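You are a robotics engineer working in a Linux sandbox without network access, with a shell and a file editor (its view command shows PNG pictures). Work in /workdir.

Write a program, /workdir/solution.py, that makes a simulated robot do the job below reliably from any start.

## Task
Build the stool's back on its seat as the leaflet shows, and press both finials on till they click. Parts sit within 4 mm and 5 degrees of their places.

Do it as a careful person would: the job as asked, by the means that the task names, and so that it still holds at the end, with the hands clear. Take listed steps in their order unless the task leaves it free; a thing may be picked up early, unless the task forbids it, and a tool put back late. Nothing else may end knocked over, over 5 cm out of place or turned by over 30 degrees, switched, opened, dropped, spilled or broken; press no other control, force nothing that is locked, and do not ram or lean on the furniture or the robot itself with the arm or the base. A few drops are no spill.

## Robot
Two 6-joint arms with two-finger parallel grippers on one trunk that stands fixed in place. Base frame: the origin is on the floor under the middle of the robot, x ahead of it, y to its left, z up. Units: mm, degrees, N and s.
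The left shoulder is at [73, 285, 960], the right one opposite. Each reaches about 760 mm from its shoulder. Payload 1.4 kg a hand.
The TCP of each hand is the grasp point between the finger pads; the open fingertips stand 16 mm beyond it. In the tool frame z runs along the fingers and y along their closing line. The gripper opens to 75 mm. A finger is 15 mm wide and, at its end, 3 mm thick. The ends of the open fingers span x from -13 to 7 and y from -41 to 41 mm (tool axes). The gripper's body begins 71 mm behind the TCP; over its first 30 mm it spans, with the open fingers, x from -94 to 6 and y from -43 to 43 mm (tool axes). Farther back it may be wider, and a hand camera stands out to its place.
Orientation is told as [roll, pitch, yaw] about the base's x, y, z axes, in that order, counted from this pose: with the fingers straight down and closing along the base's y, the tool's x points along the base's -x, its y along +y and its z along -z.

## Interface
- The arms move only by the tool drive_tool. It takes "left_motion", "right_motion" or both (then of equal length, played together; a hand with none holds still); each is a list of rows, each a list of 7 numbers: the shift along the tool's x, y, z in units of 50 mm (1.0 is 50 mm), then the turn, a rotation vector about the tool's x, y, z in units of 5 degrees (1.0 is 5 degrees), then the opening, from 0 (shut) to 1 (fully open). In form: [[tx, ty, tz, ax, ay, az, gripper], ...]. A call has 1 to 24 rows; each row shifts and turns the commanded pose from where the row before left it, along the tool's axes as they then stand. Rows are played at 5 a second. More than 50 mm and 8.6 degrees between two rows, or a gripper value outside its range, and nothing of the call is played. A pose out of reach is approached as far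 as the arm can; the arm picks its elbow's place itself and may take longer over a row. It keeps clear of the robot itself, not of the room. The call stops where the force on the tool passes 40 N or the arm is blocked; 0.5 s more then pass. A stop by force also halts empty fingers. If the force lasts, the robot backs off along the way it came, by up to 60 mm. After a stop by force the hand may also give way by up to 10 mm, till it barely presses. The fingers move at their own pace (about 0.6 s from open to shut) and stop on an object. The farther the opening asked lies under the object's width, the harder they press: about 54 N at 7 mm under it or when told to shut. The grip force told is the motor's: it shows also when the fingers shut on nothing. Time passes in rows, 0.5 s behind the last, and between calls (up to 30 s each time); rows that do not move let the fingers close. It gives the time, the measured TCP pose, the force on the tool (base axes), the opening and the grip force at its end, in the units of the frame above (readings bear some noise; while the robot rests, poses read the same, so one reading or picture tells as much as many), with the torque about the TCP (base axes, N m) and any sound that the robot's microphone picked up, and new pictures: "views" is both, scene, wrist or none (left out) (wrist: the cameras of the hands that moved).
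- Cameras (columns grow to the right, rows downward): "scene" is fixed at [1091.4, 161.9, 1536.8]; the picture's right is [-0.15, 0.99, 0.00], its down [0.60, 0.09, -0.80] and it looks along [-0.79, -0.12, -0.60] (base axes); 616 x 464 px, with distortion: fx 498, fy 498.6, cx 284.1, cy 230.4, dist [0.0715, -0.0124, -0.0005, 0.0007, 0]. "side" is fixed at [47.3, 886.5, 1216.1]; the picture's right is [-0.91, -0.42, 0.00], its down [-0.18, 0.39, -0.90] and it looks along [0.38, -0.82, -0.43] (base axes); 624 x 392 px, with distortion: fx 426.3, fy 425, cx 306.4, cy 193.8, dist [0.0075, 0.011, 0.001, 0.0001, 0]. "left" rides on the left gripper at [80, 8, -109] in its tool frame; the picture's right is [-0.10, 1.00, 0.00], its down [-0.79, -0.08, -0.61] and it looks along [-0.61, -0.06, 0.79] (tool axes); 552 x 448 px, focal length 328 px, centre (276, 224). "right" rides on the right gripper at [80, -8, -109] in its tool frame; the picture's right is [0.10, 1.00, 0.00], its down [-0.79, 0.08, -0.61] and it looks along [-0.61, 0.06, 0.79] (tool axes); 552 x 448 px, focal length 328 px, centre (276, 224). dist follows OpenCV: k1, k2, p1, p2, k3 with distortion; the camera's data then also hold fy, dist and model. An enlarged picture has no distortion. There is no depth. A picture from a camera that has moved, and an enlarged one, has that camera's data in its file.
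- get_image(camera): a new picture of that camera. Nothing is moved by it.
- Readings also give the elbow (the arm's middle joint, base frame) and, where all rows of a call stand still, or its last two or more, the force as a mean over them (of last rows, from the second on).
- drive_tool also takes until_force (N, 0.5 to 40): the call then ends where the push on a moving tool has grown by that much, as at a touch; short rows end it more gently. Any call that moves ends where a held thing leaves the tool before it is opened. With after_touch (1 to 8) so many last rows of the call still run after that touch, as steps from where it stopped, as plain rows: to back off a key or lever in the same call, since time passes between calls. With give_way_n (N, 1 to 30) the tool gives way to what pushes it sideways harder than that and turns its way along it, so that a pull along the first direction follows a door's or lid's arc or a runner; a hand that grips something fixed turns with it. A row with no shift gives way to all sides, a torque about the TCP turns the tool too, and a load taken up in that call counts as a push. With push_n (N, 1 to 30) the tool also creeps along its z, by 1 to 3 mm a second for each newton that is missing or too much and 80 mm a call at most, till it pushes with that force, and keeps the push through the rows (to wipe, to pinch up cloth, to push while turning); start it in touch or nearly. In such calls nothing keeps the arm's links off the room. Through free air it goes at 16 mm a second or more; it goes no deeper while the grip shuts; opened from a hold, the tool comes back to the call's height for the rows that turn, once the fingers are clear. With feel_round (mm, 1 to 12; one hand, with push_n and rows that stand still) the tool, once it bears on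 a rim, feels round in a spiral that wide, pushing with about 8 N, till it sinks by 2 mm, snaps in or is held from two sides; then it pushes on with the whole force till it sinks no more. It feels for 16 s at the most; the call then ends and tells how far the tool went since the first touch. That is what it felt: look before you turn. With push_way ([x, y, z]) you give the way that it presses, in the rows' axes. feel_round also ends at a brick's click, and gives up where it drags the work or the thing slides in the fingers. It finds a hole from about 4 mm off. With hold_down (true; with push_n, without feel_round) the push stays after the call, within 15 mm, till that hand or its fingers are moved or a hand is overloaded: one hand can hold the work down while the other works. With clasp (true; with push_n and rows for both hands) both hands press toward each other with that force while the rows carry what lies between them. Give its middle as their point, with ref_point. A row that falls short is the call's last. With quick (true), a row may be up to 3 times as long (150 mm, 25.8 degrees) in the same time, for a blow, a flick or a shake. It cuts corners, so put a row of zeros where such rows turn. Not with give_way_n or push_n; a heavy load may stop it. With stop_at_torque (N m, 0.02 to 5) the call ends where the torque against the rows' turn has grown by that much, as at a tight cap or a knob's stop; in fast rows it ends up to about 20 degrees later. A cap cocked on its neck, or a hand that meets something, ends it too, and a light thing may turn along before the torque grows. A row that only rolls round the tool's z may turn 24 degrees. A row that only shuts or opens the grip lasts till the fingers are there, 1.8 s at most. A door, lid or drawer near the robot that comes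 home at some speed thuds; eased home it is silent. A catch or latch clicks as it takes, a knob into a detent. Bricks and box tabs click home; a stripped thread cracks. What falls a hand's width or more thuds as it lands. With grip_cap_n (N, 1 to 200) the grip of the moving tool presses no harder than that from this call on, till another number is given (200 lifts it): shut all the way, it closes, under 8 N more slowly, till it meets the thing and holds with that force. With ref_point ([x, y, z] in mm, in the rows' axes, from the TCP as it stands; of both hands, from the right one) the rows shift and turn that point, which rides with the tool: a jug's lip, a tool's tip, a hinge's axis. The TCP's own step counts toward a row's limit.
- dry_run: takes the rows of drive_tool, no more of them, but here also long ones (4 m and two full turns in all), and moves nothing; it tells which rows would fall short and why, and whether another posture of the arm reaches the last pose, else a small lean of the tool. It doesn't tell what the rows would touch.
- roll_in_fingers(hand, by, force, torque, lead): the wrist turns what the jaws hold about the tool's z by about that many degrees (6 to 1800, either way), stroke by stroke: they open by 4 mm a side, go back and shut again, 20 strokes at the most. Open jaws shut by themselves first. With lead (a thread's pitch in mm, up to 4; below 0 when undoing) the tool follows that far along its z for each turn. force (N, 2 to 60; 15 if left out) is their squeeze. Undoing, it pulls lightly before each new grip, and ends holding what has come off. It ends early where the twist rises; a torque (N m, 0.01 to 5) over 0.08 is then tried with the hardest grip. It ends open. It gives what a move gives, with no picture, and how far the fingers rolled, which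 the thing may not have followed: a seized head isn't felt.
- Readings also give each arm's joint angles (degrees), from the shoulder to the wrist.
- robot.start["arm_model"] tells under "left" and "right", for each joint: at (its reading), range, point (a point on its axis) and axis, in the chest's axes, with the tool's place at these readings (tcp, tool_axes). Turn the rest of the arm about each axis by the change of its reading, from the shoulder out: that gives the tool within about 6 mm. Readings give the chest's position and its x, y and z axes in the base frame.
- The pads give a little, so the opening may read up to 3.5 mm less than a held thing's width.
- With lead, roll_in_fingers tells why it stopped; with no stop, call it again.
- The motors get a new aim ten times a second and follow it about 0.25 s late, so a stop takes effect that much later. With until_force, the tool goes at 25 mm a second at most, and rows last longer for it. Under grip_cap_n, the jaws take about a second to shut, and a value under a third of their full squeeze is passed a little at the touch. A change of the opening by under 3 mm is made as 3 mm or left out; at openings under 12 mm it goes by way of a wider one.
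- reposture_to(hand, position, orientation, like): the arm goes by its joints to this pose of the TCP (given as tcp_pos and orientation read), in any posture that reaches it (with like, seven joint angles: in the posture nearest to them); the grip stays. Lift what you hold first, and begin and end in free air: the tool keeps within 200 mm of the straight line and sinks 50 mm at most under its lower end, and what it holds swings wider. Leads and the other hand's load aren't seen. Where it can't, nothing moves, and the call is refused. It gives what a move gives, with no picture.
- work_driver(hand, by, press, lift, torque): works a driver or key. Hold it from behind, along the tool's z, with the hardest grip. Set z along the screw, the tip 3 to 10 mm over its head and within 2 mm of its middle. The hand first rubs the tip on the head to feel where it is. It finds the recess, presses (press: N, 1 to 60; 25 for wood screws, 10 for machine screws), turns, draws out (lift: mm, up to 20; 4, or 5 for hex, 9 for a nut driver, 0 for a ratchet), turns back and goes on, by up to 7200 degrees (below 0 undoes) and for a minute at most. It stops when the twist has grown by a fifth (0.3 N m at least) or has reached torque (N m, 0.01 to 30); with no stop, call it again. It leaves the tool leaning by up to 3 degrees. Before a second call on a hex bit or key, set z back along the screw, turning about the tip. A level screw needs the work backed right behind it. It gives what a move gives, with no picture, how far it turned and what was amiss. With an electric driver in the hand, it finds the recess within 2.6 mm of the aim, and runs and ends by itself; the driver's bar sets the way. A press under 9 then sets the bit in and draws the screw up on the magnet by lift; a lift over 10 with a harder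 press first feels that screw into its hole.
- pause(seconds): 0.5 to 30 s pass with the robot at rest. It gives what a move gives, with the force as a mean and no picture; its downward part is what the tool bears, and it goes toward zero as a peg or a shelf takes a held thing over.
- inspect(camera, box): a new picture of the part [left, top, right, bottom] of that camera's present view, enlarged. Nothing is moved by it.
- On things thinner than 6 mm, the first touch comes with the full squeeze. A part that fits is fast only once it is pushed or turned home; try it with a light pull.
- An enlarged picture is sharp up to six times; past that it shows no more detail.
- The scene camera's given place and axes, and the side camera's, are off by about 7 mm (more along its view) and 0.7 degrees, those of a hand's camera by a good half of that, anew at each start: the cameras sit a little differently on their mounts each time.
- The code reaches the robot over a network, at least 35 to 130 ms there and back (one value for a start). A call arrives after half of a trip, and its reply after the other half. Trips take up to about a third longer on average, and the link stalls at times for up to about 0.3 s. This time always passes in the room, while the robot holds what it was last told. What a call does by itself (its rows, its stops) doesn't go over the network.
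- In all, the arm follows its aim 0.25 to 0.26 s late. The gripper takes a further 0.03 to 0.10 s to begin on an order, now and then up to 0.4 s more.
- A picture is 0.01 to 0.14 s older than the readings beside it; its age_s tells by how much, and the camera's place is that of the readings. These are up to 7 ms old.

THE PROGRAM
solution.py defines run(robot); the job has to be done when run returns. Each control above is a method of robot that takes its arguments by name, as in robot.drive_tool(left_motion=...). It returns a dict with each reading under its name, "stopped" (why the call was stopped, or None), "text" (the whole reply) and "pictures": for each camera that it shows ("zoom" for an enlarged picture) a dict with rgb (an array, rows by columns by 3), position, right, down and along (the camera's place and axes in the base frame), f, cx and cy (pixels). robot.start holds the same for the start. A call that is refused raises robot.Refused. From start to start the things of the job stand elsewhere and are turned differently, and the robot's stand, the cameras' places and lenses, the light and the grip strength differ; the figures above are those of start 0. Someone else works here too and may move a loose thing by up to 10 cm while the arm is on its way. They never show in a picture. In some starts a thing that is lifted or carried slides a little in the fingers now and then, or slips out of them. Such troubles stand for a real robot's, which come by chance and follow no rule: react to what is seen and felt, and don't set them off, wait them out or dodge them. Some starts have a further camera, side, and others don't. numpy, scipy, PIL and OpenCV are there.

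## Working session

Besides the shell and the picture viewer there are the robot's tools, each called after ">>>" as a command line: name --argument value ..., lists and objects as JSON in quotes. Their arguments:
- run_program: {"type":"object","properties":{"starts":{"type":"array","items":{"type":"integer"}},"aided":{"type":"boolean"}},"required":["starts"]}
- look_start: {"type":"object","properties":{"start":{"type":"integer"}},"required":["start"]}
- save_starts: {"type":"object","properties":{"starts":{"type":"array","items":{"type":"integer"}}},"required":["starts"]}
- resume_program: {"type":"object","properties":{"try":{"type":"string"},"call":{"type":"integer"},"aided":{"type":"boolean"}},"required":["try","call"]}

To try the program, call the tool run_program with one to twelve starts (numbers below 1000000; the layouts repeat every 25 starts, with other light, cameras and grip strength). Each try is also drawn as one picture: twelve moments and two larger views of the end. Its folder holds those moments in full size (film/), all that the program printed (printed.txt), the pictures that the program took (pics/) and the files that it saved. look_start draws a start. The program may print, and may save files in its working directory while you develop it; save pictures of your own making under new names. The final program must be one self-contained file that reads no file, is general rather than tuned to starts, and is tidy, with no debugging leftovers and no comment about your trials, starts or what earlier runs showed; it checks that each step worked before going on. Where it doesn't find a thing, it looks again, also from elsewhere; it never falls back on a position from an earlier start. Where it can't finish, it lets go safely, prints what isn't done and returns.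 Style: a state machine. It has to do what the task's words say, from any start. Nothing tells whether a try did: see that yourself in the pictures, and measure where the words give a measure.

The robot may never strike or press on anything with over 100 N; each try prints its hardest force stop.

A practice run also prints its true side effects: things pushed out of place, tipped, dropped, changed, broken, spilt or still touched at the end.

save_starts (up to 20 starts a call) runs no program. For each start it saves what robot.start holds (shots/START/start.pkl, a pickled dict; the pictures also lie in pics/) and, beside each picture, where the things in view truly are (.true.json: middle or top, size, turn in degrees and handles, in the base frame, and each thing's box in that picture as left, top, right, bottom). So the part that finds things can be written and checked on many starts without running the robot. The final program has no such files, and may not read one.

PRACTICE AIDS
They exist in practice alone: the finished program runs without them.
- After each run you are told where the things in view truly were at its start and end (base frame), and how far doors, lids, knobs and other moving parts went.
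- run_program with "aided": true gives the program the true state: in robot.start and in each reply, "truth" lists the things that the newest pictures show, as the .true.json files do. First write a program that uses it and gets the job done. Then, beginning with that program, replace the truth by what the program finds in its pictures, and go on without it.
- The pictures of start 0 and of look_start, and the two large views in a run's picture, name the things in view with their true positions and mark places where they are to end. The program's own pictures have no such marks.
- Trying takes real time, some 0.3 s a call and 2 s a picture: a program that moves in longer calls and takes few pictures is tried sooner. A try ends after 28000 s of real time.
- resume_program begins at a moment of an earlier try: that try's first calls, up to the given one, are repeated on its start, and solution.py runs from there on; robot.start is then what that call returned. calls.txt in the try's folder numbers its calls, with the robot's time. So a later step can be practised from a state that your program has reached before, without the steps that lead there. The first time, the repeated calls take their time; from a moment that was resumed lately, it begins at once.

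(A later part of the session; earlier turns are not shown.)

```bash
cd /workdir && cat src/b_see.py
```

```text
# ---------------------------------------------------------------------------------------- pictures

HOLE_ANGLES = (np.arange(8) - 3.5) * 19.571
HOLES = 132.0 * heading(HOLE_ANGLES)
HOLE_RADII = np.array([9.0] + [6.3] * 6 + [9.0])
BORES, CHAMFER = np.array([8.3] + [6.3] * 6 + [8.3]), 0.9
HOLE_SHADOWS = HOLES - 0.6 * UP   # the dark disc of a hole lies a little under its rim
FOCAL, PICTURE = 328.5, np.array([552, 448])
HUES = {"pale": (32, 62, 80, 88), "glossy": (32, 62, 95, 110),  # hues at which a tint's likeness rises and fades
        "brown": (22, 31, 52, 64), "red": (-20, -10, 25, 32)}


def eye_pose(eye, target, roll, above):
    """A hand camera's pose that shows the target in the part of the picture that the fingers leave free."""
    along = unit(target - eye)
    right = unit(np.cross(UP, along))
    axes = np.stack([right, np.cross(along, right), along], -1)
    return frame(eye, axes=axes) @ spun(roll) @ frame(turn=np.multiply.outer(above, [-1, 0, 0]))


def rays(camera, points):
    """Where points lie in a camera's view, as tangents."""
    local = (points - place(camera)[..., None, :]) @ camera[..., :3, :3]
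    return local[..., :2] / np.maximum(local[..., 2:], 1.0)


def hue_and_strength(rgb):
    logs = np.log(rgb + 4)
    a, b = logs[..., 0] - logs[..., 1], logs[..., 1] - logs[..., 2]
    return np.degrees(np.arctan2(b, a)), np.hypot(a, b)


class View:
    """A picture of a hand camera, with the readings at which it was taken."""

    def __init__(self, arm, picture, space, ignore=()):
        self.arm, self.play, self.space, self.ignore = arm, arm.play, space, ignore
        self.screens = [each.screen() for each in space.arms]
        self.joints = arm.joints_at(picture_pose(picture) @ inverse(arm.mount))
        if np.isnan(self.joints).any():
            self.joints = arm.joints
        self.rgb = np.asarray(picture["rgb"])
        self.focal, self.centre = picture["f"], np.array([picture["cx"], picture["cy"]]) - 0.5
        self.jitter, self.correction = np.zeros(len(ERROR_SPREAD)), np.eye(4)

    @property
    def camera(self):
        tool = self.arm.pose_at(self.joints, self.play, self.arm.error + self.jitter)
        return self.correction @ tool @ self.arm.lens()

    def pixels(self, points):
        return rays(self.camera, points) * self.focal + self.centre

    def frames(self, points):
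        pixels = self.pixels(points)
        return ((pixels > 2) & (pixels < np.subtract(self.rgb.shape[1::-1], 3))).all(-1)

    def shows(self, points):
        return self.frames(points) & self.space.in_sight(place(self.camera), points, self.screens, self.ignore)

    def sample(self, image, pixels):
        count = pixels.size // 2
        grid = np.zeros((count // 512 + 1, 512, 2), np.float32)
        grid.reshape(-1, 2)[:count] = pixels.reshape(-1, 2)
        values = cv2.remap(image, grid, None, cv2.INTER_LINEAR, borderMode=cv2.BORDER_CONSTANT)
        return values.reshape((-1,) + image.shape[2:])[:count].reshape(pixels.shape[:-1] + image.shape[2:])

    @lru_cache(maxsize=4)
    def layer(self, tint):
        """The picture's colours, and as a fourth channel how well they fit wood or paint of this tint."""
        rgb = cv2.GaussianBlur(self.rgb.astype(np.float32), (0, 0), 0.7) / self.arm.white.astype(np.float32)
        hues, strength = hue_and_strength(rgb)
        hues = np.where(self.rgb[..., 0] > 248, np.minimum(hues, 72), hues)
        if tint == "glossy":  # the camera washes out what is bright
            strength *= np.interp(rgb[..., 0], [130, 200], [1, 2.5])
        likeness = np.interp(hues, HUES[tint], [0, 1, 1, 0]) * np.interp(strength, [0.17, 0.28], [0, 1])
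        likeness *= np.interp(rgb[..., 0] - rgb[..., 2], [8, 18], [0, 1])
        if tint == "glossy":
            likeness = np.maximum(likeness, np.interp(rgb[..., 1], [185, 205], [0, 1]))
        return np.dstack([rgb, likeness]).astype(np.float32)

    def plan(self, image, low, high, height, step):
        """A level plane as the picture shows it, and the points of that plane."""
        x, y = np.meshgrid(np.arange(low[0], high[0], step), np.arange(low[1], high[1], step), indexing="ij")
        points = np.stack([x, y, np.full(x.shape, height)], -1)
        return self.sample(image, self.pixels(points)), points

    def dark_discs(self, low, high, step=0.5):
        """Points of the seat's plane at which a round hole shows."""
        red = self.rgb[..., 0].astype(np.float32)
        red = cv2.GaussianBlur(red, (0, 0), 0.5 * max(1, self.focal / FOCAL))
        plan, points = self.plan(red + 1, low, high, HOLE_SHADOWS[0, 2], step)
        found = []
        for radius in np.unique(HOLE_RADII):
            half = int((radius + 3.5) / step)
            distance = np.hypot(*np.mgrid[-half:half + 1, -half:half + 1]) * step
            disc = np.clip((distance - radius) / 1.5 + 0.5, 0, 1).astype(np.float32)
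            match = cv2.matchTemplate(plan, disc, cv2.TM_CCOEFF_NORMED)
            for i, j in np.argwhere((match > 0.8) & (match == cv2.dilate(match, np.ones((9, 9)))))[:200]:
                patch, peak = plan[i:i + 2 * half + 1, j:j + 2 * half + 1], match[i - 1:i + 2, j - 1:j + 2]
                rim = patch[disc == 1]
                if peak.size < 9 or patch.min() < 0.5 or patch[disc == 0].mean() > 0.62 * rim.mean() or rim.mean() < 25:
                    continue
                slope = np.array([peak[2, 1] - peak[0, 1], peak[1, 2] - peak[1, 0], 0]) / 2
                bend = 2 * peak[1, 1] - np.array([peak[2, 1] + peak[0, 1], peak[1, 2] + peak[1, 0], 0]) + 1e-6
                found.append((peak[1, 1], points[i + half, j + half] + step * slope / bend))
        discs = []
        for _, point in sorted(found, key=lambda pair: -pair[0]):
            discs += [point] if all(norm(point - other) > 10 for other in discs) else []
        return np.array(discs).reshape(-1, 3)


class Cutout:
    """A square of a view round a point, across the line of sight, in which shapes are matched.

    The shapes are up to half steps wide to each side, and are shifted by up to reach steps.
    """

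    def __init__(self, view, middle, half, reach, step):
        self.middle, self.half, self.step = middle, half, step
        self.axes, self.distance = eye_pose(place(view.camera), middle, 0, 0)[:3, :3], norm(middle - place(view.camera))
        grid = np.stack(np.meshgrid(*[np.arange(-half - reach, half + reach + 1)] * 2), -1)
        self.points = middle + step * grid @ self.axes[:, :2].T
        self.shifts = self.points[half:-half, half:-half] - middle
        self.red, _, _, self.likeness = cv2.split(view.sample(view.layer("glossy"), view.pixels(self.points)))

    def shape(self, *offsets):
        """The filled outline of points that lie at these offsets from the middle."""
        rim = np.vstack(offsets) @ self.axes
        rim = rim[:, :2] / (1 + rim[:, 2:] / self.distance) / self.step + self.half
        blank = np.zeros((2 * self.half + 1,) * 2, np.uint8)
        return cv2.fillConvexPoly(blank, cv2.convexHull((16 * rim).astype(np.int32)), 255, cv2.LINE_AA, 4) / np.float32(255)


def under(mask, image):
    """The sum of the image under the mask, for each shift of the mask."""
    return cv2.matchTemplate(image.astype(np.float32), mask.astype(np.float32), cv2.TM_CCORR)


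# ------------------------------------------------------------------------------------- calibration

class Sighting:
    """The holes that one view showed; it outlives the picture."""

    def __init__(self, view):
        self.joints, self.play = view.joints, view.play
        self.holes, self.seen = np.arange(8), np.zeros((8, 2))
        self.noise = 0.25 / view.focal + 0.12 / norm(HOLES - place(view.camera))

    def linear(self, arm):
        """The holes' predicted rays, their slopes by the arm's errors, and their own scatter."""
        errors = arm.error + np.vstack([np.zeros(len(arm.error)), 0.01 * np.eye(len(arm.error))])
        cameras = arm.pose_at(self.joints, self.play, errors) @ arm.lens(errors)
        predicted = rays(cameras, HOLE_SHADOWS[self.holes]).reshape(len(errors), -1)
        slopes = (predicted[1:] - predicted[0]).T / 0.01
        scatter = slopes * VIEW_SPREAD ** 2 @ slopes.T + np.diag(np.repeat(self.noise[self.holes], 2) ** 2)
        return predicted[0], slopes, scatter


def match_holes(predicted, covariance, seen):
    """Pairs holes with seen discs so that as many as possible agree with one another."""
    best = 0, {}
    for seed in [(hole, disc) for hole in range(len(predicted) // 2) for disc in range(len(seen))]:
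        mean, spread, pairs, worth = predicted, covariance, {}, 0
        while len(pairs) < len(predicted) // 2:
            blocks = np.array([spread[k:k + 2, k:k + 2] for k in range(0, len(mean), 2)]) + 1e-12 * np.eye(2)
            misses = seen - mean.reshape(-1, 1, 2)
            costs = np.einsum("hdi,hij,hdj->hd", misses, np.linalg.inv(blocks), misses)
            costs[list(pairs)], costs[:, list(pairs.values())] = np.inf, np.inf
            doubt = costs + np.linalg.slogdet(blocks)[1][:, None]
            hole, disc = np.unravel_index(np.where(costs < 16, doubt, np.inf).argmin(), costs.shape) if pairs else seed
            if not costs[hole, disc] < 16:
                break
            gain = spread[:, 2 * hole:2 * hole + 2] @ np.linalg.inv(blocks[hole])
            mean, spread = mean + gain @ misses[hole, disc], spread - gain @ spread[2 * hole:2 * hole + 2]
            pairs[hole], worth = disc, worth + 17 - costs[hole, disc]
        best = max(best, (worth, pairs), key=lambda pair: pair[0])
    return best[1]


def calibrate(arm, rounds=2):
    """Fits the arm's errors to all of its sightings."""
    for _ in range(rounds):
        knowledge, pull = np.diag(arm.spread ** -2.0), (arm.expected - arm.error) / arm.spread ** 2
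        for sighting in arm.sightings:
            predicted, slopes, scatter = sighting.linear(arm)
            weighted = np.linalg.solve(scatter, slopes).T
            knowledge, pull = knowledge + weighted @ slopes, pull + weighted @ (sighting.seen.ravel() - predicted)
        arm.doubt = np.linalg.inv(knowledge)
        arm.error = arm.error + arm.doubt @ pull


def register(view, holes=range(8), least=2):
    """Ties a view to the open holes that it shows, and returns their numbers."""
    arm, sighting = view.arm, Sighting(view)
    reach = 25 if len(arm.sightings) > 2 else 90
    seen = rays(view.camera, view.dark_discs(HOLES.min(0) - reach, HOLES.max(0) + reach))
    sighting.holes = np.array(holes, int)
    if min(len(seen), len(sighting.holes)) < least:
        return []
    predicted, slopes, scatter = sighting.linear(arm)
    rough = 3 if arm.sightings else 30
    pairs = match_holes(predicted, 2 * slopes @ arm.doubt @ slopes.T + rough * scatter, seen)
    if len(pairs) < least:
        return []
    sighting.holes, sighting.seen = sighting.holes[list(pairs)], seen[list(pairs.values())]
    arm.sightings.append(sighting)
    calibrate(arm, 1 if len(arm.sightings) > 5 else 3)
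    predicted, slopes, scatter = sighting.linear(arm)
    view.jitter = VIEW_SPREAD ** 2 * (slopes.T @ np.linalg.solve(scatter, sighting.seen.ravel() - predicted))
    return list(sighting.holes)


def tie_to_hole(view, hole):
    """Corrects a view by one hole, whose far side a peg may hide, if it shows that hole."""
    cut, bore = Cutout(view, HOLES[hole], 44, 28, 0.25), BORES[hole]
    shown = view.frames(cut.points)
    if shown.mean() < 0.33:
        return
    black, wood = np.percentile(cut.red[shown], [0.7, 30])
    dark = np.clip((0.35 * wood + 0.65 * black - cut.red) / (0.3 * (wood - black) + 1) + 0.5, 0, 1) * shown
    disc = cut.shape(ring(0, bore + CHAMFER)) * cut.shape(ring(-CHAMFER, bore))
    near_side = disc * (1 - cut.shape(ring(2, bore + CHAMFER), ring(30, bore + CHAMFER)))
    match = under(disc / disc.sum(), dark) - under(near_side / near_side.sum(), shown - dark) / 2 - 0.002 * norm(cut.shifts) ** 2
    if match.max() > 0.25 and black < 0.5 * wood:
        view.correction = frame(-cut.shifts[match > match.max() - 0.02].mean(0)) @ view.correction


def find_arc(view):
    """The shift and turn of the arc of holes in a view whose frame is still a guess, or None."""
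    discs = view.dark_discs((-260, -380), (420, 380), step=1.0)
    best = 0, None
    for yaw in range(-40, 41, 4):
        pattern = apply(spun(yaw), HOLES)
        for shift in (discs[:, None] - pattern).reshape(-1, 3):
            misses = norm((pattern + shift)[:, None] - discs).min(1)
            best = max(best, (np.exp(-(misses / 20) ** 2).sum() - abs(yaw) / 60, frame(shift) @ spun(yaw)),
                       key=lambda pair: pair[0])
    return best[1] if best[0] > 5.5 else None


def find_fingertips(views):
    """The camera's shift on the tool, from views of the open fingertips in front of the seat; or None."""
    arm = views[0].arm
    warmth = np.max([view.rgb / arm.white @ [1, 0, -1] for view in views], 0).astype(np.float32)
    warmth = cv2.GaussianBlur(warmth, (0, 0), 0.6)
    tips = FINGERTIP + np.outer([-1, 1], [0, arm.width / 2 + 1.5, 0])
    sights = []
    for left, top in (rays(arm.mount, tips) * FOCAL + views[0].centre - [28, 32]).astype(int):
        patch = cv2.resize(warmth[top:top + 64, left:left + 56], None, fx=4, fy=4, interpolation=cv2.INTER_CUBIC)
        dark = patch < (np.median(patch[:40]) + np.percentile(patch[150:], 12)) / 2
        count, labels = cv2.connectedComponents(dark.astype(np.uint8))
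        finger = dark & (labels == np.bincount(labels[-1][dark[-1]], minlength=count).argmax())
        row = finger.any(1).argmax()
        if not 0 < row < 215 or not 11 < finger[row + 40].sum() / 4 < 21:
            return None
        pixel = [left + (np.nonzero(finger[row + 4:row + 16])[1].mean() + 0.5) / 4 - 0.5, top + row / 4 - 0.5]
        sights.append(arm.mount[:3, :3] @ np.r_[(pixel - views[0].centre) / FOCAL, 1])
    sights = np.array(sights)
    depths, misfit = np.linalg.lstsq(np.c_[-sights[0], sights[1]], tips[1] - tips[0], rcond=None)[:2]
    return (tips - sights * depths[:, None]).mean(0) - place(arm.mount) if misfit[0] < 6 else None


def table_white(views):
    """The colour of the grey table top beside the seat, scaled to a mean of one."""
    band = np.vstack([ring(TABLE, radius, range(-100, 101, 3)) for radius in (195, 215, 235)])
    colours = np.vstack([view.sample(view.rgb, view.pixels(band)) for view in views]).astype(float)
    colours = colours[(colours.min(1) > 50) & (colours.max(1) < 250) & (hue_and_strength(colours)[1] < 0.38)]
    return np.median(colours / colours.mean(1, keepdims=True), 0) if len(colours) > 20 else np.ones(3)
```

```bash
cd /workdir && cat src/c_parts.py
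```

```text
# ------------------------------------------------------------------------------------------- parts

class Part:
    """A kind of part. Its shape is points on its edges, each with the normals of the two faces that meet there."""

    def __init__(self, name, tint, edges, balls):
        self.name, self.tint, self.edges, self.balls = name, tint, np.array(edges, float), np.array(balls, float)
        self.middle = self.balls[:, :3].mean(0)
        self.turned, self.width, self.weight = False, 0.0, 0.0
        self.leading = self                   # the piece of its shape by which it is lined up
        self.light_grip = 200                 # the grip in which it is lowered into place
        self.lying = np.eye(4)                # its pose when it lies on a top with its middle over the origin
        self.probes = np.zeros((0, 7))        # centre, radius and direction of slices, for a quick search
        self.grasps = np.zeros((0, 4, 4))     # tool poses in the part's frame
        self.grasp_costs, self.last_grasp_costs = np.zeros(0), np.zeros(0)

    def outline(self, eye):
        """The edge points on the outline as seen from eye (in the part's frame), and their outward normals."""
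        points, *faces = np.moveaxis(self.edges, 1, 0)
        first, second = ((normals * (eye - points)).sum(1) for normals in faces)
        normals = faces[0] * abs(second)[:, None] + faces[1] * abs(first)[:, None]
        points, normals = points[first * second < 0], unit(normals[first * second < 0])
        if self is FINIAL:  # its collar may be in line with its ball
            free = norm(np.cross(self.middle - points, unit(eye - points))) > 13.8
            points, normals = points[free], normals[free]
        return points, normals

    def tint_at(self, pose):
        """A peg that lies shines, as a finial does."""
        return "glossy" if self.turned and lean(pose) > 35 else self.tint

    def lay(self, pitch, height):
        turned = frame(turn=[0, pitch, 0])
        self.lying = frame(-at(turned, self.middle) * [1, 1, 0] + height * UP) @ turned

    def allow(self, grasps, costs, last_costs):
        """Keeps the grasps in which the part is clear of the palm and the camera."""
        body = moved_balls(grasps, hand_balls(self.width)[2 * len(FINGER_SHAPE):])
        clear = (ball_distance(body[..., :3], [self.balls]) - body[..., 3]).min(-1) > 0
        self.grasps, self.grasp_costs, self.last_grasp_costs = grasps[clear], costs[clear], last_costs[clear]

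    def twins(self, pose, rolls=(0,)):
        """The poses that look the same as this one and are worth trying for a grasp."""
        if not self.turned:
            return pose[None]
        if not 35 < lean(pose) < 145:
            return pose @ spun(np.arange(0, 360, 7.5))
        return pose @ spun(bearing(pose[2, :3]) + np.add.outer([0, 180], rolls).ravel())


def combinations(*choices):
    return [grid.ravel() for grid in np.meshgrid(*choices)]


def turned_part(name, profile, spacing):
    """A part turned on a lathe, from its heights and radii; the origin is the middle of its lower end."""
    profile = np.array(profile, float)
    corners = np.vstack([[0, 0], profile, [profile[-1, 0], 0]])
    faces = unit(np.diff(corners, axis=0)) * [1, -1]

    def normal(face, angle):
        return face[0] * heading(angle) + face[1] * UP

    edges = []
    for start, end, face in zip(corners[:-1], corners[1:], faces):
        count = round(norm(end - start) / spacing) * (face[0] > 0.3)
        for height, radius in start + np.outer((np.arange(count) + 0.5) / max(count, 1), end - start):
            edges += [(radius * heading(a) + height * UP, normal(face, a - 5), normal(face, a + 5))
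                      for a in np.arange(0, 360, 10)]
    for (height, radius), below, above in zip(profile, faces[:-1], faces[1:]):
        if below[0] * above[1] > below[1] * above[0]:
            edges += [(radius * heading(a) + height * UP, normal(below, a), normal(above, a))
                      for a in np.linspace(0, 360, int(2 * np.pi * radius / 1.5), endpoint=False)]
    widest = profile[:, 1].max()
    heights = np.linspace(profile[0, 1], profile[-1, 0] - profile[-1, 1], int(profile[-1, 0] / widest) + 1)
    balls = [[0, 0, height, np.interp(height + np.array([-4, 0, 4]), *profile.T).max()] for height in heights]
    part = Part(name, "pale", edges, balls)
    part.turned = True
    return part


def make_peg(name, profile, width, belly, tilt):
    """It is set in with the fingers at its belly, raised by tilt or more, so that its top clears the palm."""
    part = turned_part(name, profile, 4.5)
    part.leading = Part(name, part.tint, part.edges[part.edges[:, 0, 2] < belly + 18], part.balls)
    part.width, part.light_grip = width, 4
    part.lay(90, width / 2)
    part.probes = np.array([np.r_[ball, way * UP] for ball in part.balls[::2] for way in (1, -1)])
    heights, depths, tilts = combinations([belly, belly + 30], [0, 9], np.arange(-86, 87, 4))
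    costs = (heights > belly) * 3.0 + depths / 4
    part.allow(hand_pose(np.outer(heights, UP), 0, tilts) @ frame(np.outer(-depths, UP)), costs,
               np.where((tilts >= tilt) & (tilts < 80) & (heights == belly), ((tilts - tilt - 4) / 7) ** 2, np.inf))
    return part


def make_finial():
    ball = [(22 - 15 * np.cos(angle), 15 * np.sin(angle)) for angle in np.radians(np.arange(40, 175, 12))]
    part = turned_part("finial", [(0, 11), (4, 11), (8, 8.5)] + ball, 3.0)
    part.tint = "glossy"
    part.width, part.middle, part.balls = 30.0, 22 * UP, np.array([[0, 0, 22, 15], [0, 0, 7, 10.0]])
    part.lay(79, 10.8)
    part.probes = np.array([np.r_[part.balls[0], way] for way in np.vstack([heading(np.arange(0, 360, 45)), UP, -UP])])
    across, last = np.arange(-180, 180, 5), np.arange(0, 41, 5)
    styles = np.array([(tilt, 4) for tilt in (-34, -24, -10, 5, 20, 35, 45, 48, 51)]
                      + [(51, 7), (43, 9), (46, 9), (49, 9), (44, 12), (46, 12)])
    yaws, numbers = combinations(np.arange(0, 360, 12), range(len(styles)))
    tilts, depths = styles[numbers].T
    askew = inverse(part.lying) @ hand_pose(15 * UP, yaws, tilts) @ frame(np.outer(-depths, UP))
    part.allow(np.vstack([hand_pose(part.middle, 0, np.r_[last, across]) @ frame(-4 * UP), askew]),
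               np.r_[0 * last, 0 * across, depths / 2 + 8 * np.sin(np.radians(yaws)) ** 2],
               np.r_[((last - 10) / 12) ** 2, np.full(len(across) + len(yaws), np.inf)])
    return part


def make_rail(inner=117.0, outer=147.0, span=75.0, height=32.0):
    """The origin is the middle of its arc, level with its underside."""
    edges, levels = [], np.arange(2, height, 4)
    for radius, out in ((inner, -1), (outer, 1)):
        for a in np.linspace(-span, span, 51):
            edges += [(radius * heading(a) + z * UP, out * heading(a), up * UP) for z, up in ((0, -1), (height, 1))]
            edges += [(radius * heading(a) + z * UP, out * heading(a - 1.5), out * heading(a + 1.5))
                      for z in levels if out > 0]
    for a in (-span, span):
        end = heading(a + np.sign(a) * 90)
        edges += [(radius * heading(a) + z * UP, end, up * UP)
                  for radius in np.arange(inner + 2, outer, 3) for z, up in ((0, -1), (height, 1))]
        edges += [(radius * heading(a) + z * UP, end, out * heading(a))
                  for radius, out in ((inner, -1), (outer, 1)) for z in np.arange(1.5, height, 3)]
    angles = np.linspace(6 - span, span - 6, 19)
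    part = Part("rail", "brown", edges, np.c_[132 * heading(angles) + height / 2 * UP, np.full(19, 18.0)])
    part.width, part.middle, part.weight = outer - inner, np.array([88.6, 0, height / 2]), 2.0
    part.lay(0, 0)
    ends = [np.r_[ball[:3], 16, way * unit(ball[:3] * [1, 1, 0])] for ball in part.balls[[0, -1]] for way in (1, -1)]
    sides = [np.r_[ball[:3], 20, heading(a + way)] for ball, a in zip(part.balls, angles) for way in (90, -90)]
    part.probes = np.array(2 * ends + sides + 2 * ends)
    angles, ways, tilts = combinations(np.arange(-50, 51, 5), [90, -90], np.arange(-20, 46, 5))
    part.allow(hand_pose(132 * heading(angles) + 20 * UP, angles + ways, tilts), (angles / 25) ** 2, (tilts / 40) ** 2)
    return part


def joined(pieces):
    """Pegs in their places, as one shape."""
    edges = [each.part.edges @ each.pose[:3, :3].T + np.outer([1, 0, 0], place(each.pose)) for each in pieces]
    return Part("group", "pale", np.vstack(edges), np.vstack([moved_balls(each.pose, each.part.balls) for each in pieces]))


SPINDLE = make_peg("spindle", [(0, 6), (24, 6), (52, 8.5), (68, 8.5), (144, 5), (158, 5), (164, 2.75)], 17, 64, 50)
POST = make_peg("post", [(0, 8), (20, 8), (20, 12), (36, 12), (42.5, 9.5), (59, 12), (88, 12), (134, 9.5), (142, 13),
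                         (150, 13), (150, 8), (180, 8), (183, 6.5), (183, 5), (191, 5), (194, 3.5)], 24, 68, 59)
FINIAL, RAIL = make_finial(), make_rail()
PIN = turned_part("pin", [(0, 8), (3, 6.5), (3, 5), (11, 5), (14, 3.5)], 1.0)  # what the rail leaves free of a post
WORK_AREA = np.array([[-230.0, -610], [350, 600]])
RACK_TOP, RACK_FLOOR, RACK_RIM = -3.0, -23.0, 25.0
PLAIN, SURE, CERTAIN = 0.35, 0.55, 0.8  # shares of its outline at which a part counts as seen


def edge_scores(view, part, poses, points, normals, reach):
    """How well the picture shows an edge of this part at each point, for each pose; and where it is too dark."""
    local = (inverse(view.camera) @ poses).astype(np.float32)
    spots = apply(local, points.astype(np.float32))
    turned = normals.astype(np.float32) @ local[:, :3, :3].transpose(0, 2, 1)
    tangents = spots[..., :2] / np.maximum(spots[..., 2:], 1)
    pixels, outward = tangents * view.focal + view.centre, unit(turned[..., :2] - tangents * turned[..., 2:])
    deep, inner, outer, far = (view.sample(view.layer(part.tint_at(poses[0])), pixels + way * outward)
                               for way in (-reach - 1.5, -reach, reach, reach + 1.5))
    step = np.log((inner[..., :3] + 12) / (outer[..., :3] + 12))
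    mean = step.mean(-1, keepdims=True)
    contrast = np.sqrt(0.3 * mean[..., 0] ** 2 + 1.5 * ((step - mean) ** 2).sum(-1))
    fading = np.clip((deep[..., 3] - far[..., 3]) / 0.3, -1, 1)
    scores = np.minimum(deep[..., 3] / 0.3, 1) * (0.7 * contrast / (contrast + 0.15) + 0.3 * fading)
    dark = (deep[..., 0] < 45) & (deep[..., 3] < 0.15)
    return np.where(dark, 0.25, scores), dark


def fit(part, views, pose, spread, about=None, rounds=20):
    """The pose near this one whose outline the views show best, and the share of the outline that they show.

    spread is the doubt in shift and turn along the axes of the frame about.
    """
    about = frame(at(pose, part.middle)) if about is None else about
    spread = np.array(spread, float)

    def posed(changes):
        return about @ frame(changes[:, :3] * spread[:3], changes[:, 3:] * spread[3:]) @ inverse(about) @ pose

    def outlines(best):
        for view in views:
            points, normals = part.outline(place(inverse(best) @ view.camera))
            shown = view.shows(apply(best, points))
            if shown.sum() > 5:
                yield view, points[shown], normals[shown]

    def ranked(changes, shown, reach):
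        poses, worth = posed(changes), -0.25 * (changes ** 2).sum(1)
        for view, points, normals in shown:
            worth += edge_scores(view, part, poses, points, normals, reach)[0].sum(1)
        return changes[np.argsort(-worth)]

    trials = np.vstack([np.zeros(6), 1.2 * CHANCE.normal(size=(60 * rounds, 6))]) * (spread > 0)
    lines = (np.eye(6)[spread > 0, None] * np.linspace(-1, 1, 17)[:, None] ** 3).reshape(-1, 6) * 2
    for number, reach in enumerate(np.geomspace(3.5, 1.0, rounds)):
        if number % 4 == 0:
            shown = list(outlines(posed(trials[:1])[0]))
        elite = ranked(trials, shown, reach)[:max(12, 40 - 2 * number)]
        a, b, c = elite[CHANCE.integers(len(elite), size=(3, 110))]
        noise = CHANCE.normal(size=a.shape) * (CHANCE.random(a.shape) < 0.35) * 0.6 * 0.85 ** number * (spread > 0)
        trials = np.vstack([elite, a + CHANCE.uniform(0, 0.9, (len(a), 1)) * (b - c) + noise]
                           + [elite[0] + lines] * (number % 3 == 1))
    best = posed(trials[:4].mean(0)[None])
    results = [edge_scores(view, part, best, points, normals, 1.5) for view, points, normals in outlines(best[0])]
    good = sum((scores > 0.38).sum() for scores, _ in results)
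    return best[0], good / (sum((1 - 0.7 * dark).sum() for _, dark in results) + 5)


def tie_to_mates(view, mates, about, screen):
    """Corrects a view by the shapes that stand in place, one after the other; the balls screen hide some of them."""
    view.screens.append(screen + [0, 0, 0, 3])
    for mate, spread in mates:
        found, quality = fit(mate, [view], np.eye(4), spread, about)
        if quality > PLAIN:
            view.correction = inverse(found) @ view.correction
    view.screens.pop()


def tie_in_height(view, better, part, pose):
    """Corrects a view so that it shows a part at the same height as a better one does."""
    (own, own_quality), (true, quality) = (fit(part, [each], pose, [2.5, 2.5, 5, 1.5, 1.5, 0]) for each in (view, better))
    if min(own_quality, quality) > SURE:
        view.correction = frame((place(true) - place(own)) * UP) @ view.correction


def peaks(image, least, apart):
    """The local maxima of an image that reach least, highest first."""
    tops = np.argwhere((image >= least) & (image == cv2.dilate(image, np.ones((apart, apart)))))
    return [tuple(top) for top in tops[np.argsort(-image[tuple(tops.T)])]]


def find_pegs(views, low, high):
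    """The spindles and posts that stand in the rack between two corners, as part and pose."""
    columns = []
    for height in np.arange(12, 130, 13):
        plans = [view.plan(view.layer("pale"), low, high, height, 2.0) for view in views]
        pale = [np.where(plan[..., 0] < 40, 0.5, np.minimum(plan[..., 3] / 0.6, 1)) for plan, _ in plans]
        columns.append(np.prod(np.array(pale) + 0.05, 0) ** (1.5 / len(views)))
    standing, points = cv2.GaussianBlur(np.mean(columns, 0).astype(np.float32), (0, 0), 1.5), plans[0][1]
    feet = [frame(np.r_[points[spot][:2], RACK_FLOOR]) for spot in peaks(standing, 0.5, 19)[:14]]
    pegs = []
    for part, count, least in ((POST, 2, SURE), (SPINDLE, 6, PLAIN)):
        fits = [fit(part, views, foot, [3, 3, 1, 0.8, 0.8, 0], rounds=10) for foot in feet]
        best = [k for k in np.argsort([-quality for _, quality in fits])[:count] if fits[k][1] > least]
        pegs += [(part, frame(np.r_[at(fits[k][0], part.middle)[:2], RACK_FLOOR])) for k in best]
        feet = [foot for k, foot in enumerate(feet) if k not in best]
    return pegs


def find_red_blocks(views, low, high, step=3.0):
    """The corners of the red things on the table (the rack and the seat's stops), the largest first."""
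    votes = []
    for view in views:
        (red, points), (pale, _) = (view.plan(view.layer(tint), low, high, -9.0, step) for tint in ("red", "pale"))
        votes.append(np.where((red[..., 3] < 0.5) & ((red[..., 0] < 75) | (pale[..., 3] > 0.5)), 0, 2 * red[..., 3] - 1))
    red = cv2.GaussianBlur(np.sum(votes, 0).astype(np.float32), (0, 0), 1.0) > 0.4
    _, _, stats, _ = cv2.connectedComponentsWithStats(cv2.morphologyEx(red.astype(np.uint8), cv2.MORPH_OPEN, np.ones((3, 3))))
    return [(points[top, left, :2], points[top + rows - 1, left + columns - 1, :2])
            for left, top, columns, rows, area in sorted(stats[1:], key=lambda row: -row[4]) if area * step ** 2 > 300]


def share_shown(part, view, pose):
    if not view.frames(at(pose, part.middle)[None])[0]:
        return 0.0
    return view.shows(apply(pose, part.outline(place(inverse(pose) @ view.camera))[0][::3])).mean()


def likely_poses(part, view, low, high):
    """Poses in which the part might lie on a top between two corners, and how well their slices match the view."""
    step = 8.0 if part is RAIL else 4.0
    x, y = combinations(np.arange(low[0], high[0], step), np.arange(low[1], high[1], step))
    spots = np.c_[x, y, 0 * x]
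    spots[:, 2] = view.space.ground(spots)
    turns = spun(np.arange(0, 360, 360 if part is FINIAL else 8)) @ part.lying
    eye, (red, _, _, likeness) = place(view.camera), cv2.split(view.layer(part.tint_at(part.lying)))
    if part.turned:
        likeness *= np.clip(4 * (red / (cv2.blur(red, (61, 61)) + 1) - 0.7), 0, 1)
    for ball in [ball for name, balls in view.space.things.items() if name not in view.ignore for ball in balls]:
        if view.frames(ball[None, :3])[0]:
            radius = (ball[3] + 5) * view.focal / norm(ball[:3] - eye) + 2
            cv2.circle(likeness, view.pixels(ball[None, :3])[0].astype(int).tolist(), int(radius), 0, -1)
    core = apply(turns, part.probes[[len(part.probes) // 2], :3])[:, 0]
    likely = np.nonzero(view.sample(likeness, view.pixels(spots + core[:, None])) > 0.3)
    poses, scores = frame(spots[likely[1]]) @ turns[likely[0]], []
    for some in np.array_split(poses, len(poses) // 2000 + 1):
        centres = apply(some, part.probes[:, :3])
        across = unit(np.cross(part.probes[:, 4:] @ some[:, :3, :3].transpose(0, 2, 1), centres - eye))
        inner, outer = (view.sample(likeness, view.pixels(centres + across * reach[:, None]))
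                        for reach in (0.5 * part.probes[:, 3], part.probes[:, 3] + 5))
        scores.append(np.minimum(inner - outer, 0.5).mean(1))
    scores = np.concatenate(scores)
    poses, scores = poses[scores > 0.05], scores[scores > 0.05]
    free = view.space.gap(moved_balls(poses, part.balls), view.ignore) > -8
    return poses[free], scores[free]


def find_lying(part, views, low, high):
    """Poses in which the views agree that this part lies on a top, with their quality, the best first."""
    tables = [likely_poses(part, view, low, high) for view in views]
    middles = [at(poses, part.middle) for poses, _ in tables]
    guesses = []
    for (poses, scores), own in zip(tables, middles):
        left = scores.copy()
        for _ in range(5):
            if left.max(initial=0) < 0.15:
                break
            pose, middle = poses[left.argmax()], own[left.argmax()]
            left[norm(own - middle) < 25] = 0
            opinions = [(others[norm(theirs - middle) < 14].max(initial=0), norm(place(view.camera) - middle), view)
                        for view, (_, others), theirs in zip(views, tables, middles) if share_shown(part, view, pose) > 0.7]
            if opinions:
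                support = sum(score for score, _, _ in opinions) / (len(opinions) + 0.3)
                guesses.append((support, pose, max(opinions, key=lambda opinion: opinion[0] - opinion[1] / 2000)[2]))
    found = []
    for support, pose, view in sorted(guesses, key=lambda guess: -guess[0]):
        if support > 0.12 and len(found) < 4 and all(norm(at(pose, part.middle) - at(other, part.middle)) > 25 for other, _ in found):
            found.append(settle(part, [view], pose, rounds=10))
    return sorted((pair for pair in found if pair[1] > SURE), key=lambda pair: -pair[1])


def settle(part, views, pose, rounds=20):
    """Fits a part that rests near this pose. It has no quality off the bench, mostly hidden or inside another thing."""
    pose, quality = fit_resting(part, views, pose, rounds)
    middle, balls, view = at(pose, part.middle)[:2], moved_balls(pose, part.balls), views[0]
    others = [thing for name, thing in view.space.things.items() if name not in view.ignore and part.turned]
    return pose, quality * ((WORK_AREA[0] < middle).all() and (middle < WORK_AREA[1]).all()
                            and max(share_shown(part, view, pose) for view in views) > 0.5
                            and (ball_distance(balls[:, :3], others) - balls[:, 3]).min() > -7)


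def fit_resting(part, views, pose, rounds):
    """A peg may lie either way round; with two views, a peg or the rail may also lean on something."""
    middle, leaning = at(pose, part.middle), len(views) > 1
    about = frame(middle) @ spun(bearing(pose[:3, 2]))
    if part is FINIAL:
        return fit_finial(views, pose, rounds)
    if part is RAIL:
        level, quality = fit(part, views, pose, [6, 6, 1, 0.3, 0.3, 7], frame(place(pose)), rounds + 4)
        if quality > 0.88 or not leaning:
            return level, quality
        tilted = fit(part, views, level, [8, 8, 12, 8, 8, 5], rounds=rounds + 12)
        return tilted if tilted[1] > quality + 0.05 else (level, quality)
    if lean(pose) < 35:
        return fit(part, views, pose, [3, 3, 2, 1, 1, 0], rounds=rounds)
    return max((fit(part, views, about @ spun(yaw) @ inverse(about) @ pose, [8, 4, 2 + 6 * leaning, 0, 1.5 + 5 * leaning, 5],
                    about, rounds) for yaw in (0, 180)), key=lambda trial: trial[1])


POSTURES = np.concatenate([spun(np.linspace(0, 360, int(30 * np.sin(np.radians(tilt))) + 1, endpoint=False))
                           @ frame(turn=[0, tilt, 0]) for tilt in np.r_[0, np.linspace(79, 180, 8)]])


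def match_postures(view, middle):
    """How well the view shows a finial in each of the POSTURES near middle, and where its ball then is."""
    cut = Cutout(view, middle, 28, 16, 1.0)
    shown = view.shows(cut.points[::3, ::3].reshape(-1, 3)).reshape(len(cut.points[::3]), -1).astype(np.float32)
    telling = cv2.resize(shown, cut.red.shape) * np.clip((cut.red - 30) / 25, 0, 1)
    wood, light = np.clip((cut.likeness - 0.58) / 0.2, -1, 1) * telling - 0.15, np.log(cut.red + 12)

    def shape(pose, *rings):
        return cut.shape((np.vstack(rings) - FINIAL.middle) @ pose[:3, :3].T)

    def mean_light(pose, *rings):
        mask = shape(pose, *rings)
        return under(mask / mask.sum(), light)

    ball, scores, middles = np.clip(15.3 - np.hypot(*np.mgrid[-28:29, -28:29]), 0, 1), [], []
    for pose in POSTURES:
        match = under(np.maximum(ball, shape(pose, ring(0, 10.5), ring(4, 10.5), ring(11, 8.5))), wood)
        facing = pose[:3, 2] @ cut.axes[:, 2] - 0.2
        if facing > 0:  # then its bore shows, darker than all sides of its underside
            sides = [mean_light(pose, ring(0, 7, arc), ring(0, 9, arc)) for arc in np.add.outer([0, 90, 180, 270], [-25, 0, 25])]
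            match += 80 * facing * np.clip((np.min(sides, 0) - mean_light(pose, ring(0, 3.5))) / 0.2 - 0.5, -1, 1)
        scores.append(match.max())
        middles.append(middle + cut.shifts.reshape(-1, 3)[match.argmax()])
    return np.array(scores), np.array(middles)


def fit_finial(views, pose, rounds):
    """A finial stands or lies, and may rarely rest on its ball; it may have rolled since it had this pose."""
    middle, tilts = at(pose, FINIAL.middle), lean(POSTURES)
    views = [view for view in views if share_shown(FINIAL, view, pose) > 0.6] or views
    matches = [match_postures(view, middle) for view in views]
    best = np.argmax(sum(scores for scores, _ in matches) - 25 * (tilts > 80))
    height = middle[2] + 7 * (int(tilts[best] < 35) - int(lean(pose) < 35))
    fits = []
    for view, (_, middles) in zip(views, matches):
        sight = middles[best] - place(view.camera)
        spot = middles[best] + sight * (height - middles[best, 2]) / sight[2]
        fits.append(fit(FINIAL, [view], frame(spot) @ POSTURES[best] @ frame(-FINIAL.middle), [1.2, 1.2, 0, 0, 0, 3], rounds=rounds))
    return max(fits, key=lambda pair: pair[1])[0], np.mean([quality for _, quality in fits])
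```

```bash
cd /workdir && cat src/d_bench.py src/e_plan.py
```

```text
# ------------------------------------------------------------------------------------------- bench

ARC_MIDDLE = np.array([95.0, 0, 0])
PARKED = np.array([-12.0, -12, 100, 62, 90, 0])
FIXTURES = {
    "table": box([-600, -1200, TABLE - 100], [900, 1200, TABLE]),
    "seat": box([-146, -161, TABLE], [30, 161, 0], 25),
    "seat's round": box([-161, -161, TABLE], [161, 161, 0], 161),
    "leaflet": box([212, 110, TABLE], [500, 560, 240]),
}


class Bench:
    """The two arms, their cameras and what is known to stand round them."""

    def __init__(self, robot):
        self.robot = robot
        self.arms = self.left, self.right = Arm(robot, "left"), Arm(robot, "right")
        self.space = Space(self.arms)
        self.space.boxes["unseen"] = box([-600, -1200, TABLE - 100], [900, 1200, 165])

    def other(self, arm):
        return self.right if arm is self.left else self.left

    def nearest_first(self, point):
        return sorted(self.arms, key=lambda arm: norm(arm.foot - point))

    def picture(self, arm, around=None, ignore=()):
        """A new view; with around, enlarged to show those points."""
        if around is None:
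            picture = self.robot.get_image(camera=arm.name)["pictures"][arm.name]
        else:
            pixels = rays(arm.pose @ arm.lens(), around) * FOCAL + PICTURE / 2
            size = PICTURE * np.clip(((np.ptp(pixels, axis=0) + 50) / PICTURE).max(), 0.25, 1)
            low = np.clip((pixels.min(0) + pixels.max(0) - size) / 2, 0, PICTURE - size)
            picture = self.robot.inspect(camera=arm.name, box=[int(edge) for edge in (*low, *low + size)])["pictures"]["zoom"]
        return View(arm, picture, self.space, ignore)

    def park(self, arm):
        if abs(arm.joints - PARKED).max() > 5:
            arm.sweep(self.space.route(arm, PARKED))

    def travel(self, arm, pose):
        """Takes the hand to a pose; the other arm makes way first where it has to."""
        goal, other = arm.solve(pose), self.other(arm)
        if room(goal) < 1:
            raise Trouble(f"the {arm.name} arm cannot reach the place")
        balls = arm.balls(np.linspace(arm.joints, goal, 12)[4:])
        if (ball_distance(balls[..., :3], [other.balls(other.joints)], 100.0) - balls[..., 3]).min() < 45:
            self.park(other)
        try:
            waypoints = self.space.route(arm, goal)
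        except Trouble:
            self.park(other)
            waypoints = self.space.route(arm, goal)
        arm.sweep(waypoints)

    def go_look(self, arm, target, azimuth, elevation, distance, roll=0.0, above=16.0, see=None, ignore=()):
        """Brings the camera near the wanted place, where it is free and sees the points see; False if it cannot."""
        changes = CHANCE.normal(size=(400, 5)) * np.linspace(0, 1.8, 400)[:, None]
        wanted = np.array([azimuth, elevation, distance, roll, above])
        azimuth, elevation, distance, roll, above = (wanted + changes * [14, 7, 0.12 * distance, 12, 2.0]).T
        elevation = np.radians(np.minimum(elevation, 86))[:, None]
        eyes = target + distance[:, None] * (np.cos(elevation) * heading(azimuth) + np.sin(elevation) * UP)
        joints = arm.solve(eye_pose(eyes, target, roll, above) @ inverse(arm.lens()))
        good = np.flatnonzero(room(joints) > 7)
        good = good[self.space.clearance(arm, joints[good]) > 25][:150]
        costs = (changes[good] ** 2).sum(1)
        if see is not None and len(good):
            costs -= 60 * self.space.in_sight(eyes[good], see, [self.other(arm).screen()], ignore).mean(1)
        for goal in joints[good[np.argsort(costs)][:3]]:
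            try:
                waypoints = self.space.route(arm, goal)
            except Trouble:
                continue
            arm.sweep(waypoints)
            return True
        return False

    def look_down(self, target, turn=0.0, elevation=60, distance=330, **options):
        """A view of a point by the nearer arm that can take one, from that arm's side turned by turn; or None."""
        for arm, scale in product(self.nearest_first(target), (1, 1.35)):
            other = self.other(arm)
            if norm((place(other.pose) - target)[:2]) < 260:
                self.park(other)
            arm.opening = FULL_OPENING
            if self.go_look(arm, target, bearing(arm.foot - target) + arm.side * turn, elevation, scale * distance, **options):
                return self.picture(arm, ignore=options.get("ignore", ()))
        return None

    def find_seat(self):
        """Finds the arc of holes and makes it the frame of all places."""
        arm = self.left
        for target in [(70, 0, 0), (70, 140, 0), (70, -140, 0), (200, 0, 0), (-30, 0, 0)]:
            if not self.go_look(arm, np.array(target, float), 170, 53, 420):
                continue
            view = self.picture(arm)
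            arc = find_arc(view)
            if arc is None:
                continue
            for each in self.arms:
                each.expected[SHIFT] = at(inverse(arc), SHOULDERS[each.name] - FIRST_LOOK)
                each.expected[0] = -each.side * turn_of(arc)[2]
                each.spread[0], each.spread[SHIFT] = 5, 35
                each.error, each.doubt = each.expected.copy(), np.diag(each.spread ** 2)
            if register(view, least=6):
                self.space.boxes = dict(FIXTURES)
                self.space.boxes["unseen left"] = box([-200, 230, TABLE], [900, 1200, 120])
                self.space.boxes["unseen right"] = box([-200, -1200, TABLE], [900, -215, 175])
                return view
            for each in self.arms:
                each.error[SHIFT], each.error[0] = SHOULDERS[each.name] - FIRST_LOOK, 0
        raise Trouble("the seat's holes were not found")

    def learn_arm(self, arm):
        """Looks at the holes from several sides, to learn the arm's errors and the camera's place and tint."""
        home, views = bearing(arm.foot - ARC_MIDDLE), []
        for azimuth, elevation, distance, roll in [
                (0, 55, 380, 0), (-28, 45, 330, 25), (25, 40, 330, -25), (0, 55, 290, 35), (-8, 22, 260, 0),
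                (-35, 30, 270, -20), (15, 50, 300, 0), (-15, 35, 300, 10), (0, 45, 350, -15)]:
            if len(views) < 5 and self.go_look(arm, ARC_MIDDLE, home + arm.side * azimuth, elevation, distance, roll):
                view = self.picture(arm)
                views += [view] if register(view, least=5) else []
        if len(views) < 4:
            raise Trouble(f"the {arm.name} arm's errors could not be learnt")
        arm.white, close_views = table_white(views), []
        for azimuth in (0, 20, -20, 35):
            if self.go_look(arm, np.zeros(3), home + azimuth, 48, 250, above=6):
                close_views.append(self.picture(arm))
                shift = find_fingertips(close_views)
                if shift is not None:
                    arm.expected[LENS_SHIFT], arm.spread[LENS_SHIFT] = shift, [0.7, 0.4, 0.9]
                    calibrate(arm, 3)
                    register(close_views[-1])
                    arm.learnt = True
                    return views + close_views
        raise Trouble(f"the {arm.name} fingertips were not found")

    def survey(self, views):
        """Maps the rack and the seat's stops and adds to the views; returns the pegs in the rack as part and pose."""
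        for x, y, elevation in [(20, 350, 58), (-110, -340, 74), (40, -340, 60), (220, -300, 54)]:
            views += filter(None, [self.look_down(np.array([x, y, TABLE]), 0, elevation, 450, above=19)])
        blocks = find_red_blocks(views, *WORK_AREA)
        if not blocks or (blocks[0][1] - blocks[0][0]).min() < 90:
            raise Trouble("the rack was not found")
        middle, rack_views = np.r_[np.mean(blocks[0], 0), 40], []
        for turn in (-15, 35, -52):
            rack_views += filter(None, [self.look_down(middle, turn, 50, 400, above=17)])
        if len(rack_views) < 2:
            raise Trouble("the rack could not be looked at")
        views += rack_views
        for number, (low, high) in enumerate(find_red_blocks(views, *WORK_AREA)):
            self.space.boxes[f"block {number}"] = box([*low, TABLE], [*high, -12 if number else RACK_TOP])
        low, high, _ = self.space.boxes["block 0"]
        pegs = find_pegs(rack_views, low - 10, high + 10)
        feet = np.array([place(pose)[:2] for _, pose in pegs])
        if len(pegs) > 5:  # they tell the rack's place better than its outline does
            self.space.boxes["block 0"] = box([*feet.min(0) - RACK_RIM, TABLE], [*feet.max(0) + RACK_RIM, RACK_TOP])
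        return pegs


# ---------------------------------------------------------------------------------------- planning

SPARE = 26.0      # how much wider than a part the fingers open
LIFT = 45.0


class Goal:
    """A place in the finished back.

    Its part first meets the others at entry above it; the points marks must be in line by then. The mates
    are shapes that stand in place before it, each with the doubt about its pose.
    """

    def __init__(self, name, part, origin, entry, tolerance=1.2, marks=((0, 0, 0),), mates=(), hole=None):
        self.name, self.part, self.pose, self.hole = name, part, frame(origin), hole
        self.entry, self.tolerance, self.marks, self.mates = entry, tolerance, np.array(marks, float), mates

    def holds(self, pose):
        """Whether a part with this pose sits in this place."""
        misses = apply(pose, self.marks) - apply(self.pose, self.marks)
        return norm(misses[:, :2]).max() < 9 and abs(misses[:, 2].mean()) < 3.8 and lean(pose) < 4.5


POST_HOLES = {"left": 7, "right": 0}
PEG_GOALS = [Goal(f"spindle {hole}", SPINDLE, HOLES[hole] - 20 * UP, 20, hole=hole) for hole in range(6, 0, -1)]
PEG_GOALS += [Goal(f"{side} post", POST, HOLES[hole] - 20 * UP, 20, hole=hole) for side, hole in POST_HOLES.items()]
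ALL_PEGS = joined(PEG_GOALS)
RAIL_GOAL = Goal("rail", RAIL, 130 * UP, 44, 2.2, HOLES[[0, 7]], [(ALL_PEGS, [2, 2, 1.5, 0.25, 0.25, 0.4])])
FINIAL_GOALS = [Goal(f"{side} finial", FINIAL, HOLES[hole] + 162 * UP, 12,
                     mates=[(ALL_PEGS, [2, 2, 0.8, 0.25, 0.25, 0.4]),
                            (joined([Goal("pin", PIN, HOLES[hole] + 160 * UP, 0)]), [1.5, 1.5, 0.5, 0, 0, 0])])
                for side, hole in POST_HOLES.items()]
GOALS = [*PEG_GOALS, RAIL_GOAL, *FINIAL_GOALS]
BUILT_BACK = {goal.name: moved_balls(goal.pose, goal.part.balls) for goal in GOALS if goal.part is not FINIAL}


class Piece:
    """One of the parts on the bench, where it was last seen."""

    def __init__(self, name, part, pose):
        self.name, self.part, self.pose = name, part, pose
        self.fresh = False    # whether it has been seen closely since the last move
        self.guessed = False  # whether only a search has shown it so far

    @property
    def racked(self):
        return self.part in (SPINDLE, POST) and lean(self.pose) < 35 and norm(place(self.pose)) > 170


class Move:
    """One carry: an arm takes a piece with the hand at a pose and brings it to a stop or, with none, to the goal."""

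    def __init__(self, cost, piece, goal, arm, hand, grasp, stop):
        self.cost, self.piece, self.goal, self.arm, self.stop = cost, piece, goal, arm, stop
        self.hand, self.grasp, self.failures = hand, grasp, 0
        self.ties = {}  # for each arm, how its last view of the goal had to be corrected


class Planner:
    """Chooses arms and grasps, and stops at which a part is put down and taken anew."""

    STOP_COST = 14.0

    def __init__(self, space):
        self.space = space

    def rate(self, arm, piece, poses, grasps, rise=LIFT):
        """For each pose of the piece and each grasp, the cost (infinite where it cannot be done) and the hand's pose."""
        twins = [piece.part.twins(pose, (0, -12, 12) if len(poses) == 1 else (0,)) for pose in poses]
        hands = np.concatenate(twins)[:, None] @ grasps
        able = (abs(hands[..., 2, 1]) < 0.35) & (hands[..., 2, 2] < 0.1)
        joints = arm.solve(np.array([hands[able], frame(rise * UP) @ hands[able], hands[able] @ frame([0, 0, -BACK_OFF])]))
        rooms, gaps = room(joints).min(0), np.full(able.sum(), -99.0)
        gaps[rooms > 4] = self.space.clearance(arm, joints[:, rooms > 4], piece.part.width + SPARE,
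                                               ignore=[piece.name, "left", "right"], laden=False).min(0)
        strain = ((joints[0, :, 4] - 90) / 40) ** 2 + ((20 - rooms).clip(0) / 6) ** 2 + ((14 - gaps).clip(0) / 4) ** 2
        strain += norm(place(hands[able]) - arm.foot) / 200 + 40 * (gaps < 2)
        for pose in arm.shunned:
            alike = (hands[able][:, :3, :3] * pose[:3, :3]).sum((1, 2)) > 1 + 2 * np.cos(np.radians(22))
            strain += 10 * alike * (norm(place(hands[able]) - place(pose)) < 35)
        costs = np.full(able.shape, np.inf)
        costs[able] = np.where(gaps > -6, strain + (hands[able][:, 2, 1] / 0.2) ** 2, np.inf)
        ends = np.cumsum([len(each) for each in twins])
        best = np.array([first + costs[first:last].argmin(0) for first, last in zip(np.r_[0, ends], ends)])
        return costs[best, np.arange(len(grasps))], hands[best, np.arange(len(grasps))]

    def stops(self, piece):
        """Free places to put the piece down, and their costs: the rail beside the seat, the others on it."""
        part = piece.part
        if part is RAIL:
            x, y, yaws = combinations([-20, 15, 50], np.sign(at(piece.pose, part.middle)[1]) * np.array([335, 375]), range(0, 360, 15))
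        elif part is FINIAL:
            x, y, yaws = combinations([-112, -70], [-105, -35, 35, 105], range(0, 360, 20))
        else:
            x, y, yaws = combinations([-40], [-55, 0, 55], range(0, 360, 20))
        poses = frame(np.c_[x, y, 0 * x + TABLE * (part is RAIL)]) @ spun(yaws) @ part.lying
        if part is FINIAL:
            poses = np.vstack([poses, frame(np.c_[x, y, 0 * x][yaws == 0])])
        gaps = self.space.gap(moved_balls(poses, part.balls), [piece.name])
        costs = ((45 - gaps).clip(0) / 15) ** 2
        if part is FINIAL:  # standing, it is best well clear of the back; lying, it may roll and is best clear of the edge
            costs += np.where(lean(poses) < 35, (place(poses)[:, 0] + 120) / 25, (norm(place(poses)) - 70) / 15)
        return poses[gaps > 18], costs[gaps > 18]

    def best_move(self, piece, goal, with_stops):
        """The first move of the cheapest way to the goal; its cost is infinite where there is none."""
        part, arms, tables = piece.part, self.space.arms, []
        later = Planner(self.space.supposing(self.space.things | BUILT_BACK)) if part is FINIAL else self
        stops, stop_costs = later.stops(piece) if with_stops else (np.zeros((0, 4, 4)), np.zeros(0))
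        for arm in arms:
            first, hands = self.rate(arm, piece, [piece.pose], part.grasps)
            last = later.rate(arm, piece, [goal.pose], part.grasps, goal.entry + 25)[0] + part.last_grasp_costs
            worth_trying = np.union1d(*(np.argsort(costs[0] + part.grasp_costs)[:30] for costs in (first, last)))
            if part.turned:
                worth_trying = np.union1d(worth_trying, np.flatnonzero(part.grasp_costs < 2.5))
            between = np.full((len(stops), len(part.grasps)), np.inf)
            if len(stops):
                between[:, worth_trying] = later.rate(arm, piece, stops, part.grasps[worth_trying])[0]
            taking = np.vstack([first, between]) + part.grasp_costs
            if part is FINIAL:  # it goes on its pin only after standing upright, which leaves no doubt about its axis
                taking[np.ix_(lean(np.array([piece.pose, *stops])) > 35, np.isfinite(part.last_grasp_costs))] = np.inf
            tables.append((taking, np.vstack([between, last]), hands[0]))
        to_go = np.r_[np.full(len(stops), np.inf), 0]
        for _ in range(3):
            onward = [(taking[1:] + (putting + to_go[:, None]).min(0)).min(1) for taking, putting, _ in tables]
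            to_go[:-1] = np.min(onward, 0) + stop_costs + self.STOP_COST
        totals = np.array([taking[0] + putting + to_go[:, None] for taking, putting, _ in tables])
        which, stop, grasp = np.unravel_index(totals.argmin(), totals.shape)
        return Move(totals.min(), piece, goal, arms[which], tables[which][2][grasp], part.grasps[grasp], [*stops, None][stop])

    def plan(self, pieces, goals):
        """The best next move for any of these pieces and goals, or None."""
        for with_stops, limit in ((False, 24), (True, np.inf)):
            move = min((self.best_move(piece, goal, with_stops) for piece in pieces for goal in goals), key=lambda move: move.cost)
            if move.cost < limit:
                return move
        return None

    def ease(self, piece):
        return min((self.rate(arm, piece, [piece.pose], piece.part.grasps)[0] + piece.part.grasp_costs).min()
                   for arm in self.space.arms)

    def gets_shut_in(self, piece):
        """Whether the piece is easier to take now than with the rack empty and the back built."""
        return self.ease(piece) + 1.5 < Planner(self.space.supposing(BUILT_BACK)).ease(piece)
```

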